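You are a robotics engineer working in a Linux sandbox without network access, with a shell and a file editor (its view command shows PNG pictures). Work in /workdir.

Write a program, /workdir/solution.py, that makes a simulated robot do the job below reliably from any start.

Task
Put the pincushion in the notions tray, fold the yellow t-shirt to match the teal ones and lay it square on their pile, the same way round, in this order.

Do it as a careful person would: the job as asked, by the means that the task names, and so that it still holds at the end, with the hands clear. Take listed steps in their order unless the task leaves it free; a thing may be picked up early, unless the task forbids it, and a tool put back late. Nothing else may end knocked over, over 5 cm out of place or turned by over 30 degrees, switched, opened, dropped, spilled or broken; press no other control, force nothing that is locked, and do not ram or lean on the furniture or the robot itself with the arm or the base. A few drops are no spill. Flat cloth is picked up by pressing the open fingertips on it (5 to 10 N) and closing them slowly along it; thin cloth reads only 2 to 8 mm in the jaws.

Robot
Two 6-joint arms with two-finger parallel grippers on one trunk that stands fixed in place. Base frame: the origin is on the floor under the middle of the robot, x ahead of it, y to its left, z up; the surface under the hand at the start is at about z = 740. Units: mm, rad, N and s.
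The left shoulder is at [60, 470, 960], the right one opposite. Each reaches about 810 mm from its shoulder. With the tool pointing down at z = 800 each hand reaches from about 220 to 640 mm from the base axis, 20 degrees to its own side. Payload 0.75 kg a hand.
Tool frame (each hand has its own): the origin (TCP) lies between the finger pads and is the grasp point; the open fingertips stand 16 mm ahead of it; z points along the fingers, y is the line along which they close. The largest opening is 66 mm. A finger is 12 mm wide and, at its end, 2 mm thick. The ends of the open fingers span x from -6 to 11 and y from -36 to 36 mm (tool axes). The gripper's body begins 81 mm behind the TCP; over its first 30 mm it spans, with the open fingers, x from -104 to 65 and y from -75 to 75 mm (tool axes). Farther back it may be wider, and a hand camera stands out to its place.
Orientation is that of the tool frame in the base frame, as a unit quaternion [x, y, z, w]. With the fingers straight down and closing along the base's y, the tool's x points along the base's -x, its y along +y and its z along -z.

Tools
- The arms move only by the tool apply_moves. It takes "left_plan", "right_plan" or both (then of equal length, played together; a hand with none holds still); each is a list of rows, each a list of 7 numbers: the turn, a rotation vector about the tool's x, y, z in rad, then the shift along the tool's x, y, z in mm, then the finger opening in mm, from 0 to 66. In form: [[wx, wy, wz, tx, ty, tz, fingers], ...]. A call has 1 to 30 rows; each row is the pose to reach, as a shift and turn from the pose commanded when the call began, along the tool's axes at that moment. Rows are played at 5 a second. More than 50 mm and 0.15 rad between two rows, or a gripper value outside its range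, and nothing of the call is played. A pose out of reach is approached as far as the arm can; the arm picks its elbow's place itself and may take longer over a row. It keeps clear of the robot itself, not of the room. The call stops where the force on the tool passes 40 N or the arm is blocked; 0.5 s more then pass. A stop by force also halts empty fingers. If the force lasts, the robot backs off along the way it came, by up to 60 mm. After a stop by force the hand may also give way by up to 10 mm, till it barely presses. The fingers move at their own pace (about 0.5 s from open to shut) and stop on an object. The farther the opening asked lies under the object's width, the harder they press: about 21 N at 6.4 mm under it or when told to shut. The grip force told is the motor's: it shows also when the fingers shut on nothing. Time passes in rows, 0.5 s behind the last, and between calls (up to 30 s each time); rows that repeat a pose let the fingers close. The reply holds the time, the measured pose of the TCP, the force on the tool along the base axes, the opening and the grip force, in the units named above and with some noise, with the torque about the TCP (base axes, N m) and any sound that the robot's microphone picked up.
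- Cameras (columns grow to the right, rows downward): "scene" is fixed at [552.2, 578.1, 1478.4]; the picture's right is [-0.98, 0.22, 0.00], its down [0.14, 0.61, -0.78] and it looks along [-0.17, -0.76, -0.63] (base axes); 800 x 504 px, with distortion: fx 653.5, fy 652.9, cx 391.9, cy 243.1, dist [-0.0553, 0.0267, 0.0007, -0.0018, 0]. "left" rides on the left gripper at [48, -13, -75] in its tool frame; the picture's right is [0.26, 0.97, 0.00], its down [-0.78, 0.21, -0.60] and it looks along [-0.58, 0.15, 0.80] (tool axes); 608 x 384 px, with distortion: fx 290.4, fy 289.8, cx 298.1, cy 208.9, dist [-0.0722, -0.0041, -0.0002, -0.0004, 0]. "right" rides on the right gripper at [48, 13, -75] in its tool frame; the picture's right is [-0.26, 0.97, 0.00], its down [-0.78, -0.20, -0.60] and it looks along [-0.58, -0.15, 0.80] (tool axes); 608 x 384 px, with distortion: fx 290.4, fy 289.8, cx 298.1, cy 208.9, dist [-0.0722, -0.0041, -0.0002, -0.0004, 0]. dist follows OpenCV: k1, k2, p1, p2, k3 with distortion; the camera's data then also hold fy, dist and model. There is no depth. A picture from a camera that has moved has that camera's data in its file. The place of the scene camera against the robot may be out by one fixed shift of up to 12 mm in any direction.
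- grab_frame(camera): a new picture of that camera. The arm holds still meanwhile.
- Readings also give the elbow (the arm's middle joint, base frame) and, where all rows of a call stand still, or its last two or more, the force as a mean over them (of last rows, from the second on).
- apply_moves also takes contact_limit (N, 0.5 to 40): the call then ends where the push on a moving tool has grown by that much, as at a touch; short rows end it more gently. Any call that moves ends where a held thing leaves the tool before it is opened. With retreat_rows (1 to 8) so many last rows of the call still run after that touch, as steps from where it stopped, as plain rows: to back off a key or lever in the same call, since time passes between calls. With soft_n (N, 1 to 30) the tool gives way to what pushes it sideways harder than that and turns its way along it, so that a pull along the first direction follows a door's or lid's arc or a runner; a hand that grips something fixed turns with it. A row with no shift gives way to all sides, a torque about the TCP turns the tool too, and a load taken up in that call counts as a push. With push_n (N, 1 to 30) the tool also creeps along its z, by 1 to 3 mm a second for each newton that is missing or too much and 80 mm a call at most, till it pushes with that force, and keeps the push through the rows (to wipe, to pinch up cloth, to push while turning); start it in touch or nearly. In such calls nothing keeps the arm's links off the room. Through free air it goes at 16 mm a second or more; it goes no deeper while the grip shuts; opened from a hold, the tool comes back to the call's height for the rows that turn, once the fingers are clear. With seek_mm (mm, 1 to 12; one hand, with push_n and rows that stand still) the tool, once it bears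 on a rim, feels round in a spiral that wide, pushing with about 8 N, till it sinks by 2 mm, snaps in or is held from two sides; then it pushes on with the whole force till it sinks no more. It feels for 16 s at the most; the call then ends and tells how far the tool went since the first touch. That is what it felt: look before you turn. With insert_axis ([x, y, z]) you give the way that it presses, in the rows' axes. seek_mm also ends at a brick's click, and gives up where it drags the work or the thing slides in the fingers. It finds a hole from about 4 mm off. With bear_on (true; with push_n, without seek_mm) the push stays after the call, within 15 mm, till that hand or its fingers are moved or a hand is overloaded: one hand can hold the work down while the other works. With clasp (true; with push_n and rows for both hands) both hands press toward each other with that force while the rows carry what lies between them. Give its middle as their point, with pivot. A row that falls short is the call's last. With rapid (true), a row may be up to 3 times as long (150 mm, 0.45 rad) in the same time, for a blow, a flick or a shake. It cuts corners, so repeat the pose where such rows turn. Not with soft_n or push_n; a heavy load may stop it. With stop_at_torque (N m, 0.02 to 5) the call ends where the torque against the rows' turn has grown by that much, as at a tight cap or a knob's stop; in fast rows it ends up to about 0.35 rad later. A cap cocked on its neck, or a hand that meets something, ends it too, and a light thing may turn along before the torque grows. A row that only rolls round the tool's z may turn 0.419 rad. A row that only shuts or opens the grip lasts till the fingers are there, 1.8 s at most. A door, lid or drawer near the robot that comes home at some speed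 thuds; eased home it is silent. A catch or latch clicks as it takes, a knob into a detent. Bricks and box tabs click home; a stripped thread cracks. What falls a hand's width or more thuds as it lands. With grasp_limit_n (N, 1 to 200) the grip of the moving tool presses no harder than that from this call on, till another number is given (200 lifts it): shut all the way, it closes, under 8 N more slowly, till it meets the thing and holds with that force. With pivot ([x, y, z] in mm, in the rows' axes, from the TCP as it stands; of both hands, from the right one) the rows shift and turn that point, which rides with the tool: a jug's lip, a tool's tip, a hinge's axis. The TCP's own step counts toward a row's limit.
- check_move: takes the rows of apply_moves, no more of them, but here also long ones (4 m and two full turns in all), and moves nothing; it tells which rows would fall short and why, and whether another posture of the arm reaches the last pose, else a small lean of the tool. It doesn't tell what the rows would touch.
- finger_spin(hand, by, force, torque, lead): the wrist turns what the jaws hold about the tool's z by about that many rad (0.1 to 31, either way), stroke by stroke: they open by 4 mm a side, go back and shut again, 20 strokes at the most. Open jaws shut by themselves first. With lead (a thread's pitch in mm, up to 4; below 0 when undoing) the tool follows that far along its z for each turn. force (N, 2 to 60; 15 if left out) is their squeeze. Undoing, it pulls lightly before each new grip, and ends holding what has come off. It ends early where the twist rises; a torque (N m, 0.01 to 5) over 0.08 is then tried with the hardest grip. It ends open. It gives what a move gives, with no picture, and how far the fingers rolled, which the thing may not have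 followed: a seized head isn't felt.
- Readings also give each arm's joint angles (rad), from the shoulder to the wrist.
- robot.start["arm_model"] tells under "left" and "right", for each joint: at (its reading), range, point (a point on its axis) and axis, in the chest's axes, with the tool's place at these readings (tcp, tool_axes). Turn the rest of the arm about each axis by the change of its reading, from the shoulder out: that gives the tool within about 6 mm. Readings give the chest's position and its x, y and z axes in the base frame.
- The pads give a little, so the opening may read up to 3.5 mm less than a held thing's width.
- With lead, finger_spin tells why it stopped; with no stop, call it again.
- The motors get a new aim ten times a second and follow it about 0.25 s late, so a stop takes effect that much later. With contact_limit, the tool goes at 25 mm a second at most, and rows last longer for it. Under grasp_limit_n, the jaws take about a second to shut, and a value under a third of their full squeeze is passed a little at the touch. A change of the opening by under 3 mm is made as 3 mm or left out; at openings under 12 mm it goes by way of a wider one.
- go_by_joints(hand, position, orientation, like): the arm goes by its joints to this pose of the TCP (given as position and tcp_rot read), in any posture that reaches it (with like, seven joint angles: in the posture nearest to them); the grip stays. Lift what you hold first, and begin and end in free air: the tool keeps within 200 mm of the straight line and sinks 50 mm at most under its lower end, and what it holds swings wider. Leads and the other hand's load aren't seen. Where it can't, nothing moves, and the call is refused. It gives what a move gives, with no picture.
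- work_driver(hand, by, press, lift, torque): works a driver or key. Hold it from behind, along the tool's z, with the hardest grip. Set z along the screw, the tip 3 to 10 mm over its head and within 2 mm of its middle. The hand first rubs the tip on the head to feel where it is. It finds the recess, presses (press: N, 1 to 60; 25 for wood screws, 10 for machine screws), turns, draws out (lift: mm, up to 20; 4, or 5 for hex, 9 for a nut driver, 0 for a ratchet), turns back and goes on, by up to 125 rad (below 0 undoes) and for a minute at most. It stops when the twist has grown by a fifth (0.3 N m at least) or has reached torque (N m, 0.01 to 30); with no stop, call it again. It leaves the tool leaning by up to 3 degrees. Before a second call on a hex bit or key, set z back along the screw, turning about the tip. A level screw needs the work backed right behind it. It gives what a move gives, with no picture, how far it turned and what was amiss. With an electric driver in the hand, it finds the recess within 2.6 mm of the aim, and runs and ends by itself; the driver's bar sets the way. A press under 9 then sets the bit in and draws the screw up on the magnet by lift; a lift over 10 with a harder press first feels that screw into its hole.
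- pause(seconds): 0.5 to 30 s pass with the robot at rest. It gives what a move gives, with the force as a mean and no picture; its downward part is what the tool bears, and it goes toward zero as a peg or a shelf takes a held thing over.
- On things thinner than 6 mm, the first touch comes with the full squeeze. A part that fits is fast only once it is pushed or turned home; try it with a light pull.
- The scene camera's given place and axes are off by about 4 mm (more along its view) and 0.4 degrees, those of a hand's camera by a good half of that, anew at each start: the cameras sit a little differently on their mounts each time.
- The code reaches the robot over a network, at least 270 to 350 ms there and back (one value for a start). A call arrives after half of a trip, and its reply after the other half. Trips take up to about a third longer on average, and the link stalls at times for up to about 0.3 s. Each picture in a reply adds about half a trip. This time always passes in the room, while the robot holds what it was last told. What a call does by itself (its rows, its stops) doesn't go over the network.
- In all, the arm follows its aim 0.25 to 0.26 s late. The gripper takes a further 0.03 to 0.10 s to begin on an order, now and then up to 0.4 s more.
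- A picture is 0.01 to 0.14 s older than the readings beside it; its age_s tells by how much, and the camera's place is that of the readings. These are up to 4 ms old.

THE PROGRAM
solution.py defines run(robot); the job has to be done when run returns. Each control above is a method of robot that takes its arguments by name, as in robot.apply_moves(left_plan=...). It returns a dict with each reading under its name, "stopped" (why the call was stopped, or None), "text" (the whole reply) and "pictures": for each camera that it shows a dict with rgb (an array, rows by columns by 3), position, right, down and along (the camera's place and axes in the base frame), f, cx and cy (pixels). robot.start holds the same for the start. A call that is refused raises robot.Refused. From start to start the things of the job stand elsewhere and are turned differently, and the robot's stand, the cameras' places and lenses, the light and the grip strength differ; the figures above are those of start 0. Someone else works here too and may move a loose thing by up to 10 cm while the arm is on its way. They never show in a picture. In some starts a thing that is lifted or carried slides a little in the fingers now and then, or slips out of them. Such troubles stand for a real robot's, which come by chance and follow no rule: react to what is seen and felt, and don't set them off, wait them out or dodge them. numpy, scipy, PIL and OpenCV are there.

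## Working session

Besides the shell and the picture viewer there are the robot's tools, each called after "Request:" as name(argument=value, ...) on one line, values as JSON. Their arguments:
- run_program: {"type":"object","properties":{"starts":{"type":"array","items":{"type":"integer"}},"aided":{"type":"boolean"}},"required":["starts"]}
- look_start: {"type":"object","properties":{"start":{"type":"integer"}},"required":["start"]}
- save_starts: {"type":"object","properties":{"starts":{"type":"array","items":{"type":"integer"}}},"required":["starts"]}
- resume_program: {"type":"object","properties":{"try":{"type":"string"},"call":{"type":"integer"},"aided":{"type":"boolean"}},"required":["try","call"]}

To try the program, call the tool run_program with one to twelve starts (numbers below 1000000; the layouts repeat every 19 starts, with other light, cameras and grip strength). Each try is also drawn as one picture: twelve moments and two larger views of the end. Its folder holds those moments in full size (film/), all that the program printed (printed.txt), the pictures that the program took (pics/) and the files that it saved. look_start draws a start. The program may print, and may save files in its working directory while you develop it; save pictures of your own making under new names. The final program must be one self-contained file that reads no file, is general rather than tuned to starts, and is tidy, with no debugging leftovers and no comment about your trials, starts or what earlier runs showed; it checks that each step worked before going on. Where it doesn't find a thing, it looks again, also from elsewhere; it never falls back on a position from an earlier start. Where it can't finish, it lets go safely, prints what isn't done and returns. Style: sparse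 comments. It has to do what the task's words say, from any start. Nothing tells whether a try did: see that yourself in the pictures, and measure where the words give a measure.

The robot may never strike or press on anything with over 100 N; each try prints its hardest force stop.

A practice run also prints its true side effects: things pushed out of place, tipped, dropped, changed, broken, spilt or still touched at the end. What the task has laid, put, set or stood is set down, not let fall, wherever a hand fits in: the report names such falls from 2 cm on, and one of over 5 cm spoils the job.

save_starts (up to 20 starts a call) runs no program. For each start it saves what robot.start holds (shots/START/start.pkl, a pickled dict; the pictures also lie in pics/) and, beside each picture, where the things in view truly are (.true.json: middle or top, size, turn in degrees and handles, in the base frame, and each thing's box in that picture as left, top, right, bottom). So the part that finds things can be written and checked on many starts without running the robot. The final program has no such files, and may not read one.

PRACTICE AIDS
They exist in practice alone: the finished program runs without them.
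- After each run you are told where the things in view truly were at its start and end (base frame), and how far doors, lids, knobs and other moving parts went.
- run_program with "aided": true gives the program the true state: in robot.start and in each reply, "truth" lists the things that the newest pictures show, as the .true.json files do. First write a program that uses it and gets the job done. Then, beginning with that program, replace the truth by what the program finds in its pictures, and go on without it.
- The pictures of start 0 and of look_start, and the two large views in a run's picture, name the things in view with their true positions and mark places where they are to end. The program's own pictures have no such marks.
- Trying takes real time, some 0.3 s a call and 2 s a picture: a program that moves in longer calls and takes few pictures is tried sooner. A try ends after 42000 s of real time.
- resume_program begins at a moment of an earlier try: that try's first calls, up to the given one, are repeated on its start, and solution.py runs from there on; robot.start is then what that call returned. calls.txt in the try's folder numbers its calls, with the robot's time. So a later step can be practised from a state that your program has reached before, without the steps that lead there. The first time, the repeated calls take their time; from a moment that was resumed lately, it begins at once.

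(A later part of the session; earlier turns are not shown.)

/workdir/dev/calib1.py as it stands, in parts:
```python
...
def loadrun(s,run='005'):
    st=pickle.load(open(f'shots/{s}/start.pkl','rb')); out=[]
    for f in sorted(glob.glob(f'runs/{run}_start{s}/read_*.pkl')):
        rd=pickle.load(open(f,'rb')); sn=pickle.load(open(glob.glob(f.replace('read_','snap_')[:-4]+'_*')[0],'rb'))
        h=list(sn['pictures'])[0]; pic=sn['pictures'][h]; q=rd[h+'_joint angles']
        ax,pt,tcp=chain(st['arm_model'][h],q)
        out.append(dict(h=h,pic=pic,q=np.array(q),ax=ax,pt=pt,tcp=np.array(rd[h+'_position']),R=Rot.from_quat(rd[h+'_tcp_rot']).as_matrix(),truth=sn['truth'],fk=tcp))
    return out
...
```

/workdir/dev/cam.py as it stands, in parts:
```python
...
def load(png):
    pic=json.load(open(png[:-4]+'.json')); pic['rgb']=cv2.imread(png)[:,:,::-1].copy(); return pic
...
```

```bash
cd /workdir; cat > dev/t1.py <<'EOF'
from calib1 import *
ims=[]
for s in (1,4,12):
    D=loadrun(s); row=[]
    for h in('left','right'):
        m=np.max([d['pic']['rgb'].max(2) for d in D if d['h']==h],0); row.append(m)
    ims.append(np.hstack(row))
cv2.imwrite('tmp/m0.png',np.vstack(ims))
import json
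S=set()
for f in glob.glob('shots/*/pics/000_*t.json'):
    j=json.load(open(f)); S.add((j['f'],j['cx'],j['cy'],tuple(j['dist'])))
print(S)
for f in sorted(glob.glob('shots/*/start.pkl'))[:6]:
    st=pickle.load(open(f,'rb'))
    for h in('left','right'):
        R=Rot.from_quat(st[h+'_tcp_rot']).as_matrix(); p=st['pictures'][h]
        m=st['arm_model'][h]; P=np.array(m['point'])
        print(h,R.T@(p['position']-st[h+'_position']),R.T@p['right'],R.T@p['along'],np.linalg.norm(P[3]-P[1]),np.linalg.norm(P[5]-P[3]),np.linalg.norm(m['tcp']-P[5]), np.array(m['tool_axes'])@(m['tcp']-P[5]))
EOF
python3 dev/t1.py
```

```text
{(290.4, 298.1, 208.9, (-0.0722, -0.0041, -0.0002, -0.0004, 0))}
left [ 47.41 -12.89 -74.51] [ 0.26  0.97 -0.  ] [-0.58  0.15  0.8 ] 305.8286121343129 300.02374905997027 199.66196432971407 [  0.15  -0.04 199.66]
right [ 47.43  12.34 -74.68] [-0.26  0.97  0.  ] [-0.58 -0.15  0.8 ] 305.8204865603349 300.0804225536881 199.74348550077923 [  0.09   0.03 199.75]
left [ 47.64 -12.68 -74.6 ] [0.26 0.97 0.  ] [-0.58  0.15  0.8 ] 305.80228906926123 300.03108172321083 199.7557758864559 [  0.03   0.01 199.75]
right [ 47.3   12.64 -74.49] [-0.26  0.97  0.  ] [-0.58 -0.15  0.8 ] 305.900424975187 300.01243307569774 199.7445618784151 [  0.11  -0.03 199.75]
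left [ 48.17 -12.59 -74.4 ] [0.26 0.97 0.  ] [-0.58  0.15  0.8 ] 305.8523826946588 299.96139751641374 199.75439920061837 [  0.06  -0.01 199.75]
right [ 48.07  12.8  -74.36] [-0.26  0.97 -0.  ] [-0.58 -0.15  0.8 ] 305.87126376958 299.97423222670307 199.74255931072878 [  0.11  -0.02 199.74]
left [ 48.09 -13.15 -74.08] [ 0.26  0.97 -0.  ] [-0.58  0.15  0.8 ] 305.8729474798319 299.983232864772 199.7549749067592 [  0.08   0.03 199.75]
right [ 47.72  12.49 -74.59] [-0.26  0.97 -0.  ] [-0.58 -0.15  0.8 ] 305.82802356880245 300.01648288052445 199.73517466885994 [  0.12  -0.01 199.73]
left [ 47.92 -13.   -74.45] [ 0.26  0.97 -0.  ] [-0.58  0.15  0.8 ] 305.8656894782414 300.03481464656727 199.7466895845836 [  0.09  -0.06 199.75]
right [ 47.79  12.24 -74.47] [-0.26  0.97 -0.  ] [-0.58 -0.15  0.8 ] 305.84759276476245 300.0307984190956 199.74719021803537 [  0.04  -0.05 199.75]
left [ 47.74 -12.46 -74.38] [0.25 0.97 0.  ] [-0.58  0.15  0.8 ] 305.81429005198567 299.9634977793132 199.74719021803534 [  0.09  -0.04 199.75]
right [ 47.75  12.59 -74.46] [-0.26  0.97 -0.  ] [-0.58 -0.15  0.8 ] 305.82248118802517 300.0077332336618 199.74496238954313 [  0.07   0.05 199.75]
```

View /workdir/tmp/m0.png

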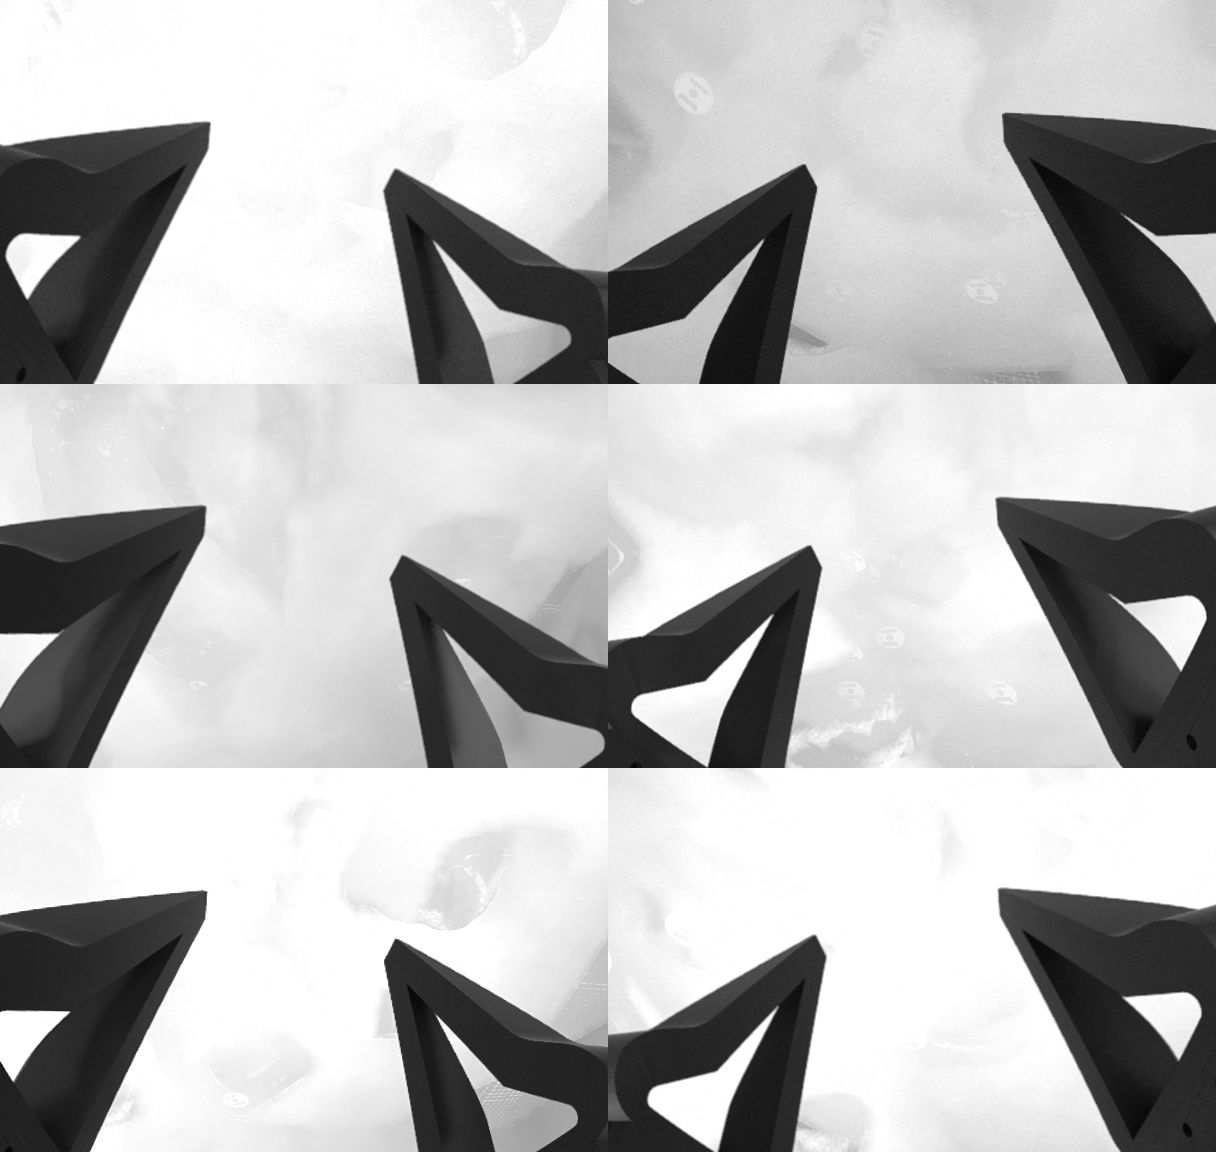

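```bash
cd /workdir; ls; ls dev runs; wc -l dev/*.py; cat dev/lib0.py
```

```text
dev
pics
runs
shots
solution.py
start0
tmp
dev:
calib1.py
calib2.py
cam.py
crop.py
e1.py
e2.py
e3.py
lib0.py
mont.py
t1.py

runs:
002_start8
004_start36
004_start6
004_start8
005_start1
005_start12
005_start36
005_start4
005_start6
005_start8
   39 dev/calib1.py
   86 dev/calib2.py
   24 dev/cam.py
   17 dev/crop.py
   20 dev/e1.py
   32 dev/e2.py
   46 dev/e3.py
  129 dev/lib0.py
   10 dev/mont.py
   19 dev/t1.py
  422 total
import time, pickle
import numpy as np, cv2
from scipy.spatial.transform import Rotation as Rot
np.set_printoptions(suppress=True, linewidth=200, precision=1)
SIDES = ("left", "right")
def unit(v):
    v = np.asarray(v, float); return v / np.linalg.norm(v)
def tool(yaw=0.0, lean=0.0, lean_dir=None):
    """fingers down; yaw (deg) of the camera side; lean (deg): fingertips toward lean_dir."""
    R = Rot.from_euler("z", yaw, degrees=True).as_matrix() @ np.diag([-1.0, 1.0, -1.0])
    a = np.radians(yaw if lean_dir is None else lean_dir)
    return Rot.from_rotvec(np.radians(lean) * np.array([np.sin(a), -np.cos(a), 0])).as_matrix() @ R
class Bot:
    def __init__(s, robot):
        s.robot = robot; s.last = robot.start
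        s.p = {h: np.array(robot.start[h + "_position"], float) for h in SIDES}
        s.R = {h: Rot.from_quat(robot.start[h + "_tcp_rot"]).as_matrix() for h in SIDES}
        s.g = {h: 66.0 if robot.start[h + "_opening"] > 60 else 0.0 for h in SIDES}
        s.n = 0; s.log = []
    def pos(s, h): return np.array(s.last[h + "_position"], float)
    def rot(s, h): return Rot.from_quat(s.last[h + "_tcp_rot"]).as_matrix()
    def play(s, paths, **kw):
        n = max(len(v) for v in paths.values())
        for i in range(0, n, 30):
            plans = {}; ends = {}
            for h, path in paths.items():
                path = list(path) + [path[-1]] * (n - len(path))
                rows = []
                for p, R, g in path[i:i + 30]:
                    rows.append([*map(float, Rot.from_matrix(s.R[h].T @ R).as_rotvec()), *map(float, s.R[h].T @ (np.asarray(p) - s.p[h])), float(g)])
                    ends[h] = (np.array(p, float), R, g)
                plans[h + "_plan"] = rows
            t0 = time.time()
            s.last = s.robot.apply_moves(**plans, **kw)
            for h in paths:
                s.p[h], s.R[h], s.g[h] = ends[h]
                if s.last["stopped"]:
                    s.p[h], s.R[h] = s.pos(h), s.rot(h)
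                print(f"  t={s.last['t']:.1f} wall={time.time()-t0:.1f} {h} cmd", ends[h][0], "err", s.pos(h) - ends[h][0], "rot", np.degrees(Rot.from_matrix(s.rot(h) @ ends[h][1].T).as_rotvec()), "F", s.last[h + "_ft_force"], "open", s.last[h + "_opening"], s.last["stopped"] or "")
            if s.last["stopped"]:
                print(s.last["text"]); break
        return s.last
    def go(s, step=40, turn=0.13, hold=0, left=None, right=None, **kw):
        goals = {h: g for h, g in (("left", left), ("right", right)) if g is not None}
        n = 1; G = {}
        for h, g in goals.items():
            g = list(g) + [None] * (3 - len(g))
            p = s.p[h] if g[0] is None else np.array(g[0], float)
            R = s.R[h] if g[1] is None else g[1]
            o = s.g[h] if g[2] is None else g[2]
            w = Rot.from_matrix(R @ s.R[h].T).as_rotvec()
            G[h] = p, w, o
            n = max(n, int(np.ceil(np.linalg.norm(p - s.p[h]) / step)), int(np.ceil(np.linalg.norm(w) / turn)))
        paths = {h: [(s.p[h] + (p - s.p[h]) * u, Rot.from_rotvec(w * u).as_matrix() @ s.R[h], o) for u in list(np.arange(1, n + 1) / n) + [1] * hold] for h, (p, w, o) in G.items()}
        return s.play(paths, **kw)
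    def snap(s, cam, name=""):
        t0 = time.time()
        r = s.robot.grab_frame(camera=cam)
        s.n += 1
        pic = r["pictures"][cam]
        pickle.dump({k: v for k, v in r.items()}, open(f"snap_{s.n:03d}_{cam}_{name}.pkl", "wb"))
        print(f"  snap {s.n} {cam} {name} wall={time.time()-t0:.1f}")
        for t in r.get("truth", []):
            if "yellow" in t["name"]: print("   ", t)
        return pic
def thing(r, name):
    return [t for t in r["truth"] if name in t["name"] and "centre" in t][0]
SH = {"left": np.array([60.0, 470, 960]), "right": np.array([60.0, -470, 960])}
def azim(h, p): return np.degrees(np.arctan2(p[1] - SH[h][1], p[0] - SH[h][0]))
def reach_ok(h, p, R, lim=592):
    w = np.asarray(p, float) - 200 * R[:, 2] - SH[h]
    d = np.linalg.norm(w)
    if d > lim or d < 200: return False
    a = np.arctan2(np.hypot(w[0], w[1]), w[2]) + np.arccos((d * d + 300**2 - 305.8**2) / (2 * d * 300))
    az = np.arctan2(w[1], w[0]); f = np.array([np.sin(a) * np.cos(az), np.sin(a) * np.sin(az), np.cos(a)])
    return np.arccos(np.clip(f @ R[:, 2], -1, 1)) < 2.1
def auto(h, p, yaw=None, lean0=0, free=False):
    az = azim(h, p)
    yaw = az if yaw is None else yaw
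    for lean in np.arange(lean0, 100, 2.0):
        R = tool(yaw, lean, az if free else None)
        if reach_ok(h, p, R): return R
    raise RuntimeError(f"unreachable {h} {p}")
def truth(b, cam="scene", name=""):
    r = b.robot.grab_frame(camera=cam); b.n += 1
    pickle.dump(r, open(f"snap_{b.n:03d}_{cam}_{name}.pkl", "wb"))
    Y = thing(r, "yellow")
    print(f"  snap {b.n} {name}: own", np.array(Y["own_corners"]).astype(int).tolist(), "neck", Y["neck"], "open", Y["lies_open"], "top", Y["top_z"])
    return np.array(Y["own_corners"]), np.array(Y["neck"]), Y
def pinch(b, g, z=740, opening=40, push=6, hover=60):
    """g: {hand: (xy, yaw)}"""
    T = {}
    for h, (xy, yaw) in g.items():
        tip = np.array([xy[0], xy[1], z], float); R = auto(h, tip + [0, 0, 16], yaw)
        R = auto(h, tip - 16 * R[:, 2], yaw); T[h] = tip - 16 * R[:, 2], R
    b.go(**{h: (p + [0, 0, hover], R, opening) for h, (p, R) in T.items()})
    b.go(step=25, **{h: (p + [0, 0, 4], R) for h, (p, R) in T.items()})
    b.play({h: [(b.p[h], b.R[h], opening)] * 3 + [(b.p[h], b.R[h], o) for o in np.linspace(opening, 0, 6)[1:]] for h in T}, push_n=push)
    for h in T: b.p[h], b.R[h] = b.pos(h), b.rot(h)
PARK = {"left": ([260, 260, 1120], tool(-45, 0)), "right": ([260, -330, 1120], tool(35, 0))}
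def carry(b, step=45, hold=0, lean0=0, **goals):
    return b.go(step=step, hold=hold, **{h: (p, auto(h, p, lean0=lean0)) for h, p in goals.items()})

def release(b, hands, up=90):
    b.play({h: [(b.p[h] + [0, 0, dz], b.R[h], 45) for dz in (1, 3, 6, 30, 60, up)] for h in hands})
def gap(b): return np.linalg.norm(b.pos("left") - b.pos("right"))
def seq(b, step=45, turn=0.13, hold=0, lean0=0, **ways):
    """several waypoints per hand in one call"""
    paths = {h: [] for h in ways}; cur = {h: (b.p[h], b.R[h]) for h in ways}
    for k in range(len(next(iter(ways.values())))):
        G = {}; n = 1
        for h in ways:
            w = ways[h][k]
            p, R = (np.array(w[0], float), w[1]) if len(w) == 2 else (np.array(w, float), auto(h, w, lean0=lean0))
            v = Rot.from_matrix(R @ cur[h][1].T).as_rotvec(); G[h] = p, R, v
            n = max(n, int(np.ceil(np.linalg.norm(p - cur[h][0]) / step)), int(np.ceil(np.linalg.norm(v) / turn)))
        for h, (p, R, v) in G.items():
            paths[h] += [(cur[h][0] + (p - cur[h][0]) * u, Rot.from_rotvec(v * u).as_matrix() @ cur[h][1], b.g[h]) for u in np.arange(1, n + 1) / n]
            cur[h] = p, R
    for h in ways: paths[h] += [paths[h][-1]] * hold
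    return b.play(paths, **({"rapid": True} if step > 50 else {}))
def clear_pin(b):
    P = np.array(thing(b.robot.start, "pincushion")["centre"]); T = np.array([t for t in b.robot.start["truth"] if "top" in t][0]["top"])
    h = "right"; R = auto(h, P + [0, 0, 60]); P = P + [0, 0, 4]
    b.go(left=PARK["left"][:0] + ([250, 400, 1120], tool(-20)))
    b.go(right=([P[0], P[1] - 100, 950], R, 66)); b.go(right=(P - 60 * R[:, 2], R, 66), hold=2); b.snap("right", "pin")
    b.go(right=(P, R), step=15, hold=1); b.snap("right", "pin"); b.go(right=(None, None, 30)); 
    seq(b, right=[(P + [0, 0, 60], R), (P + [0, -100, 200], R), T + [0, 30, 150], T + [0, 30, 24]], hold=2)
    b.go(right=(None, None, 64)); b.go(right=(b.p[h] + [0, 0, 150],)); b.go(**PARK)
```

```bash
cd /workdir; cat dev/e3.py; cat dev/cam.py; cat dev/calib1.py; cat dev/calib2.py
```

```text
def calib(b):
    rng = np.random.default_rng(1)
    b.go(left=([250, 400, 1150], tool(-20)), right=([250, -400, 1150], tool(20)))
    b.snap("scene", "cal")
    for h, sg in (("left", 1), ("right", -1)):
        k = 0
        while k < 24:
            p = np.array([rng.uniform(300, 600), sg * rng.uniform(-80, 230 if sg > 0 else 420), rng.uniform(930, 1230)])
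            R = tool(azim(h, p) + rng.uniform(-50, 50), rng.uniform(-35, 25), azim(h, p) + rng.uniform(-30, 30))
            if not reach_ok(h, p, R, 585): continue
            k += 1
            b.go(**{h: (p, R)}, hold=1); last = dict(b.last); b.snap(h, "cal")
            pickle.dump(last, open(f"read_{b.n:03d}.pkl", "wb"))
        b.go(**{h: ([250, 400 * sg, 1150], tool(-20 * sg))})
def run(robot):
    b = Bot(robot); t0 = time.time()
    cam = robot.start["pictures"]["scene"]["position"]
    if min(abs(cam[0] - 785.4), abs(cam[0] - 653.5)) > 1 and abs(thing(robot.start, "yellow")["centre"][0] - 360) > 1:
        calib(b); print("wall", time.time() - t0); return
    clear_pin(b)
    C, neck, Y = truth(b)
    inw = lambda p, d: (p + d * unit((np.array(Y["centre"]) - p) * [1, 1, 0]))[:2]
    pinch(b, {"left": (inw(C[2], 10), None)}, hover=120)
    seq(b, left=[b.p["left"] + [0, 0, 100], [430, 0, 1000], [430, -20, 1290]])
    if abs(cam[0] - 653.5) > 1:
        p, R = b.p["left"], b.R["left"]
        b.play({"left": [(p + [0, 0, dz], R, 0) for dz in (-90, 0, -90, 0, -90, 0)]}, rapid=True)
    C, neck, Y = truth(b, name="hang")
    seq(b, left=[[430, -60, 1150], [430, 250, 800]])
    C, neck, Y = truth(b, name="laid")
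    A = b.pos("left"); k = np.argmax(np.linalg.norm(C - A, axis=1)); print("far corner", k)
    pinch(b, {"right": (inw(C[k], 12), None)})
    seq(b, left=[[430, 200, 900], [480, 230, 1080]], right=[b.p["right"] + [0, 0, 120], [480, -230, 1080]], hold=1)
    print("gap", gap(b)); C, neck, Y = truth(b, name="two")
    d = gap(b) / 2 - 3
    seq(b, left=[[560, d, 1040], [330, d, 790]], right=[[560, -d, 1040], [330, -d, 790]])
    release(b, ["right"]); b.go(right=PARK["right"])
    C, neck, Y = truth(b, name="laid2")
    pinch(b, {"right": (inw(C[3], 12), None)})
    seq(b, left=[[400, 200, 900], [480, 205, 1120]], right=[b.p["right"] + [0, 0, 120], [480, -205, 1120]], hold=1)
    print("gap", gap(b)); C, neck, Y = truth(b, name="two")
    d = gap(b) / 2 - 3
    seq(b, left=[[600, d, 1060], [330, d, 790]], right=[[600, -d, 1060], [330, -d, 790]])
    release(b, SIDES); b.go(**PARK)
    C, neck, Y = truth(b, name="laid3")
    print("wall", time.time() - t0)
import numpy as np, cv2, json, pickle
def project(pic, P):
    P=np.asarray(P,float); d=P-np.asarray(pic['position'])
    x=d@np.asarray(pic['right']); y=d@np.asarray(pic['down']); z=np.maximum(d@np.asarray(pic['along']),1e-6)
    x=x/z;y=y/z; r2=x*x+y*y; k1,k2,p1,p2,k3=pic['dist']
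    f=1+k1*r2+k2*r2*r2
    u=pic['cx']+pic['f']*(x*f+2*p1*x*y+p2*(r2+2*x*x)); v=pic['cy']+pic['fy']*(y*f+p1*(r2+2*y*y)+2*p2*x*y)
    bad=r2>2.5
    return np.stack([np.where(bad,-1e4,u),np.where(bad,-1e4,v)],-1)
def ortho(pic,z=740,x0=100,x1=1000,y0=-800,y1=600,res=2):
    # rows: x descending (far at top), cols: y descending (left at left)
    X,Y=np.meshgrid(np.arange(x1,x0,-res),np.arange(y1,y0,-res),indexing='ij')
    uv=project(pic,np.stack([X,Y,np.full(X.shape,z)],-1)).astype(np.float32)
    return cv2.remap(pic['rgb'],uv[...,0],uv[...,1],cv2.INTER_CUBIC)
def load(png):
    pic=json.load(open(png[:-4]+'.json')); pic['rgb']=cv2.imread(png)[:,:,::-1].copy(); return pic
def grid(im,x0=100,x1=1000,y0=-800,y1=600,res=2,step=100):
    im=im.copy()
    for x in range(-(-x0//step)*step,x1+1,step):
        for y in range(-(-y0//step)*step,y1+1,step):
            cv2.drawMarker(im,(int((y1-y)/res),int((x1-x)/res)),(0,0,255) if y else (255,0,0),cv2.MARKER_CROSS,5)
        cv2.putText(im,str(x),(0,int((x1-x)/res)+4),0,0.35,(0,255,0))
    for y in range(-(-y0//step)*step,y1+1,step): cv2.putText(im,str(y),(int((y1-y)/res)-10,10),0,0.35,(0,255,0))
    return im
import sys,glob,pickle,numpy as np,cv2
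sys.path.insert(0,'dev')
from cam import *
from scipy.spatial.transform import Rotation as Rot
from scipy.optimize import least_squares
from scipy.ndimage import map_coordinates
np.set_printoptions(suppress=True,linewidth=200,precision=2)
def chain(model,q):
    """axes and points of the joints in the base frame"""
    R=np.eye(3); t=np.zeros(3); ax=[]; pt=[]
    for j in (0,1,3,4,5,6):
        a=R@np.array(model['axis'][j]); a/=np.linalg.norm(a); p=R@np.array(model['point'][j])+t
        ax.append(a); pt.append(p+[0,0,960])
        Q=Rot.from_rotvec(a*(q[j]-model['at'][j])).as_matrix(); R=Q@R; t=Q@(t-p)+p
    return np.array(ax),np.array(pt),R@np.array(model['tcp'])+t+[0,0,960]
def moved(pic,w,t):
    Q=Rot.from_rotvec(w).as_matrix(); p=dict(pic)
    for k in('right','down','along'): p[k]=Q@pic[k]
    p['position']=pic['position']+t; return p
def rays(pic,uv):
    K=np.array([[pic['f'],0,pic['cx']],[0,pic['fy'],pic['cy']],[0,0,1]])
    n=cv2.undistortPointsIter(np.array(uv,float).reshape(-1,1,2),K,np.array(pic['dist'],float),None,None,(3,30,1e-8)).reshape(-1,2)
    return n[:,:1]*pic['right']+n[:,1:]*pic['down']+pic['along']
def loadrun(s,run='005'):
    st=pickle.load(open(f'shots/{s}/start.pkl','rb')); out=[]
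    for f in sorted(glob.glob(f'runs/{run}_start{s}/read_*.pkl')):
        rd=pickle.load(open(f,'rb')); sn=pickle.load(open(glob.glob(f.replace('read_','snap_')[:-4]+'_*')[0],'rb'))
        h=list(sn['pictures'])[0]; pic=sn['pictures'][h]; q=rd[h+'_joint angles']
        ax,pt,tcp=chain(st['arm_model'][h],q)
        out.append(dict(h=h,pic=pic,q=np.array(q),ax=ax,pt=pt,tcp=np.array(rd[h+'_position']),R=Rot.from_quat(rd[h+'_tcp_rot']).as_matrix(),truth=sn['truth'],fk=tcp))
    return out
if __name__=='__main__':
    D=loadrun(4); print(np.array([d['fk']-d['tcp'] for d in D]).std(0))
    ims=[]
    for d in D[:6]+D[24:30]:
        kw=dict(res=2.4); ims.append(grid(ortho(d['pic'],**kw),**kw)[:,:,::-1])
    cv2.imwrite('tmp/m0.png',np.vstack([np.hstack(ims[i:i+3]) for i in range(0,12,3)]))
    for h in('left','right'):
        m=np.max([d['pic']['rgb'].max(2) for d in D if d['h']==h],0); cv2.imwrite(f'tmp/mask_{h}.png',m)
from calib1 import *
def fingermask(D,h):
    m=np.max([d['pic']['rgb'].max(2) for d in D if d['h']==h],0)<90
    return cv2.dilate(cv2.morphologyEx(m.astype(np.uint8),cv2.MORPH_OPEN,np.ones((3,3))),np.ones((9,9)))>0
def edge_obs(pic,fm,E,rng):
    rgb=pic['rgb'].astype(np.float32); B=cv2.GaussianBlur(rgb[...,2],(0,0),0.8); out=[]
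    hsv=cv2.cvtColor(cv2.GaussianBlur(pic['rgb'],(0,0),1.5),cv2.COLOR_RGB2HSV)
    for k,(axis,sg) in enumerate([(0,-1),(0,1),(1,-1),(1,1)]):
        t=np.arange(E[2]+70,E[3]-70,10.) if axis==0 else np.arange(E[0]+20,E[1]-20,10.)
        P=np.zeros((len(t),3)); P[:,2]=740; P[:,axis]=E[k]; P[:,1-axis]=t
        e=np.zeros(3); e[1-axis]=1; o=np.zeros(3); o[axis]=sg
        u=project(pic,P); tang=project(pic,P+e)-u; n=np.stack([tang[:,1],-tang[:,0]],1); n/=np.linalg.norm(n,axis=1,keepdims=True)+1e-9
        n*=np.sign(np.sum(n*(project(pic,P+o)-u),1))[:,None]
        s=np.arange(-rng,rng+.1,0.5)
        for ui,ni in zip(u,n):
            if not(4<ui[0]<603 and 4<ui[1]<379): continue
            xy=ui+s[:,None]*ni; pr=map_coordinates(B,[xy[:,1],xy[:,0]],order=1,mode='nearest')
            g=-np.gradient(pr); c=np.nonzero((g[1:-1]>g[:-2])&(g[1:-1]>=g[2:])&(g[1:-1]>max(2.5,.4*g.max())))[0]
            if not len(c): continue
            i=c[0]+1; d=.5*(g[i-1]-g[i+1])/(g[i-1]-2*g[i]+g[i+1]); p=ui+(s[i]+.5*d)*ni
            q=(p-4*ni).astype(int)
            if not(3<p[0]<604 and 3<p[1]<380) or fm[int(p[1]),int(p[0])] or not(0<=q[0]<608 and 0<=q[1]<384) or hsv[q[1],q[0],1]>75 or hsv[q[1],q[0],2]<90: continue
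            out.append((k,*p))
    return np.array(out).reshape(-1,3)
def pin_obs(pic,fm,P):
    hsv=cv2.cvtColor(pic['rgb'],cv2.COLOR_RGB2HSV); m=(((hsv[...,0]<7)|(hsv[...,0]>172))&(hsv[...,1]>130)&(hsv[...,2]>35)).astype(np.uint8)
    cs,_=cv2.findContours(cv2.morphologyEx(m,cv2.MORPH_CLOSE,np.ones((3,3))),cv2.RETR_EXTERNAL,cv2.CHAIN_APPROX_NONE); u=project(pic,P)
    for c in cs:
        hull=cv2.convexHull(c); M=cv2.moments(hull)
        if M['m00']<150: continue
        p=np.array([M['m10'],M['m01']])/M['m00']; c=c[:,0]
        if np.linalg.norm(p-u)<40 and not fm[c[:,1],c[:,0]].any() and c.min()>1 and c[:,0].max()<606 and c[:,1].max()<382: return p
def gravity(d):
    ax,pt=d['ax'],d['pt']; coms=[(pt[1]+pt[2])/2,(pt[2]+pt[4])/2,pt[4],(pt[4]+d['tcp'])/2-15*d['R'][:,0]]; ms=[.8,.6,.3,.7]; first=[1,2,3,5]
    tau=np.zeros(6)
    for c,m,f in zip(coms,ms,first):
        for j in range(f+1): tau[j]+=ax[j]@np.cross(c-pt[j],[0,0,-9.81*m])/1000
    return tau
def twist(d,dq,at):
    w=(d['ax']*dq[:,None]).sum(0); t=(np.cross(d['ax'],at-d['pt'])*dq[:,None]).sum(0); return w,t
def fit(s,mode,verbose=True):
    D=loadrun(s); FM={h:fingermask(D,h) for h in('left','right')}
    P=np.array([t for d in D for t in d['truth'] if t['name']=='pincushion'][0]['centre'])
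    E={1:[225,885,-690,310],4:[225,885,-685,315],12:[225,885,-600,395]}[s]
    for d in D: d['tau']=gravity(d)
    NP=6+6+6+6
    def pose(x,i,d):
        y=x[4:4+NP] if d['h']=='left' else x[4+NP:4+2*NP]
        dq=y[:6]+y[6:12]*d['tau']+y[12:18]*np.tanh(d['tau']/0.02)+x[4+2*NP+6*i:4+2*NP+6*i+6]
        w,t=twist(d,np.radians(dq),d['pic']['position'])
        wt,tt=twist(d,np.radians(dq),d['tcp'])
        return moved(d['pic'],w+d['R']@np.radians(y[18:21]),t+d['R']@y[21:24]),wt,tt
    sig=np.r_[[30]*4,np.tile(np.r_[[3]*6,[mode[0]]*6,[mode[1]]*6,[.25]*3,[2]*3],2),[mode[2]]*(6*len(D))]
    x0=np.r_[E,np.zeros(len(sig)-4)]; x=x0.copy()
    def res_i(x,i,d):
        pic,_,_=pose(x,i,d); r=[]
        if len(d['e']):
            k=d['e'][:,0].astype(int); Q=np.array([pic['right'],pic['down'],pic['along']]); ray=d['n']@Q
            ax=k//2; c=pic['position']; nrm=np.zeros((len(k),3)); nrm[np.arange(len(k)),ax]=c[2]-740; nrm[:,2]=x[k]-c[ax]
            nrm/=np.linalg.norm(nrm,axis=1,keepdims=True); r.append(290*np.sum(nrm*ray,1)/np.linalg.norm(ray,axis=1))
        if d['p'] is not None: r.append(2*(project(pic,P)-d['p']))
        return np.concatenate(r) if r else np.zeros(0)
    for rng,c in((35,8),(20,4),(10,2),(6,1),(4,.7),(4,.7)):
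        for i,d in enumerate(D):
            pic,_,_=pose(x,i,d); d['e']=edge_obs(pic,FM[d['h']],x[:4],rng); d['p']=pin_obs(pic,FM[d['h']],P)
            if len(d['e']): d['n']=rays(d['pic'],d['e'][:,1:])@np.linalg.inv(np.array([d['pic']['right'],d['pic']['down'],d['pic']['along']]))
        for it in range(4):
            H=np.diag(1/sig**2); g=(x-x0)/sig**2; allr=[]
            for i,d in enumerate(D):
                r=res_i(x,i,d); allr.append(r)
                if not len(r): continue
                o=4 if d['h']=='left' else 4+NP; idx=np.r_[0:4,o:o+NP,4+2*NP+6*i:4+2*NP+6*i+6]; J=np.zeros((len(r),len(idx)))
                for a,j in enumerate(idx):
                    y=x.copy(); y[j]+=1e-3; J[:,a]=(res_i(y,i,d)-r)/1e-3
                w=1/(1+(r/c)**2)**2/max(c,1)**2; H[np.ix_(idx,idx)]+=J.T@(J*w[:,None]); g[idx]+=J.T@(w*r)
            x-=np.linalg.solve(H,g)
    r=np.concatenate(allr); print('start',s,mode,'n',len(r),'median px',np.median(abs(r)).round(2),'80%',np.percentile(abs(r),80).round(2),'E',x[:4])
    if verbose:
        for h,o in(('left',4),('right',4+NP)):
            print(' ',h,'off',x[o:o+6],'compl',x[o+6:o+12],'lash',x[o+12:o+18],'mount',x[o+18:o+24])
            T=np.array([np.r_[np.degrees(pose(x,i,d)[1]),pose(x,i,d)[2]] for i,d in enumerate(D) if d['h']==h]); print('    tcp err mean',T.mean(0),'std',T.std(0))
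            F=np.array([x[4+2*NP+6*i:4+2*NP+6*i+6] for i,d in enumerate(D) if d['h']==h]); print('    free std',F.std(0))
    return D,x,pose
if __name__=='__main__':
    for s in(1,4,12):
        fit(s,(1e-3,1e-3,1e-3)); fit(s,(1,1e-3,1e-3)); fit(s,(1,.5,1e-3)); fit(s,(1,.5,.2))
```

View /workdir/start0/pics/000_scene.png

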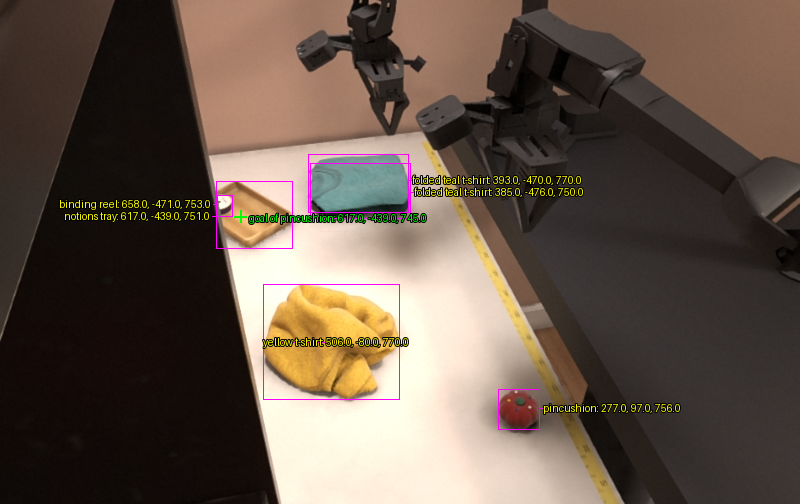

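```bash
cd /workdir; ls runs/005_start8 runs/005_start8/pics runs/005_start8/film; cat runs/005_start8/calls.txt | cut -c1-200; python3 -c "
import pickle
s=pickle.load(open('shots/8/start.pkl','rb'))
print(s.keys())
for k in s['pictures']: print(k)
import json,glob
for f in glob.glob('shots/8/pics/*scene*.true.json'): print(open(f).read())
"
```

```text
runs/005_start8:
calls.txt
film
film.png
pics
printed.txt
snap_001_right_pin.pkl
snap_002_right_pin.pkl
snap_003_scene_.pkl
snap_004_scene_hang.pkl
snap_005_scene_laid.pkl
snap_006_scene_two.pkl
snap_007_scene_laid2.pkl
snap_008_scene_two.pkl
snap_009_scene_laid3.pkl
solution.py

runs/005_start8/film:
00_0s.png
01_12s.png
02_17s.png
03_24s.png
04_43s.png
05_43s.png
06_55s.png
07_58s.png
08_66s.png
09_83s.png
10_88s.png
11_91s.png

runs/005_start8/pics:
000_left.json
000_left.png
000_right.json
000_right.png
000_scene.json
000_scene.png
005_right.json
005_right.png
007_right.json
007_right.png
016_scene.json
016_scene.png
024_scene.json
024_scene.png
026_scene.json
026_scene.png
032_scene.json
032_scene.png
037_scene.json
037_scene.png
043_scene.json
043_scene.png
048_scene.json
048_scene.png
1 2.5 s apply_moves
2 5.5 s apply_moves
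3 7.6 s apply_moves
4 7.9 s grab_frame
5 10.1 s apply_moves
6 10.4 s grab_frame
7 11.8 s apply_moves
8 17.4 s apply_moves
9 18.6 s apply_moves
10 20.7 s apply_moves
11 23.9 s apply_moves
12 24.2 s grab_frame
13 27.1 s apply_moves
14 28.9 s apply_moves
15 36.8 s apply_moves
16 40.4 s apply_moves
17 43.0 s apply_moves
18 43.2 s grab_frame
19 47.2 s apply_moves
20 47.5 s grab_frame
21 50.9 s apply_moves
22 52.3 s apply_moves
23 55.1 s apply_moves
24 58.1 s apply_moves
25 58.4 s grab_frame
26 61.6 s apply_moves
27 63.6 s apply_moves
28 66.0 s apply_moves
29 66.3 s grab_frame
30 69.5 s apply_moves
31 70.9 s apply_moves
32 78.9 s apply_moves
33 82.3 s apply_moves
34 82.7 s grab_frame
35 86.2 s apply_moves
36 88.3 s apply_moves
37 90.7 s apply_moves
38 91.0 s grab_frame
dict_keys(['stopped', 'text', 't', 'left_position', 'left_tcp_rot', 'left_ft_force', 'left_torque', 'left_opening', 'left_grasp_force', 'left_joint angles', 'left_elbow', 'right_position', 'right_tcp_rot', 'right_ft_force', 'right_torque', 'right_opening', 'right_grasp_force', 'right_joint angles', 'right_elbow', 'chest position', 'chest axes', 'pictures', 'arm_model'])
scene
right
left
{"time_s": 0.0, "things": [{"name": "pincushion", "centre": [327.0, 175.0, 756.0], "size": [53.0, 53.0, 33.0], "yaw": -85.0, "tilt": 0, "foot_top_z": [740.0, 773.0], "box": [587, 381, 624, 416]}, {"name": "notions tray", "top": [648.0, -386.0, 745.0], "size": [160.0, 100.0], "yaw": -126.0}, {"name": "yellow t-shirt", "centre": [441.0, -43.0, 770.0], "corners": [[535.0, -50.0, 766.0], [407.0, 56.0, 745.0], [333.0, -67.0, 744.0], [448.0, -120.0, 803.0]], "top_z": 839.0, "own_corners": [[385.0, -55.0, 741.0], [403.0, 7.0, 741.0], [431.0, 54.0, 741.0], [483.0, -65.0, 741.0]], "lies_open": 0.22, "neck": [433.0, 9.0, 773.0], "box": [400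, 285, 516, 390]}, {"name": "folded teal t-shirt", "centre": [425.0, -396.0, 770.0], "size": [180.0, 199.0, 20.0], "yaw": -92.0, "tilt": 0, "foot_top_z": [760.0, 781.0], "box": [275, 138, 397, 238]}, {"name": "folded teal t-shirt", "centre": [419.0, -403.0, 750.0], "size": [180.0, 199.0, 20.0], "yaw": -95.0, "tilt": 0, "foot_top_z": [737.0, 762.0], "box": [278, 196, 397, 241]}]}
```

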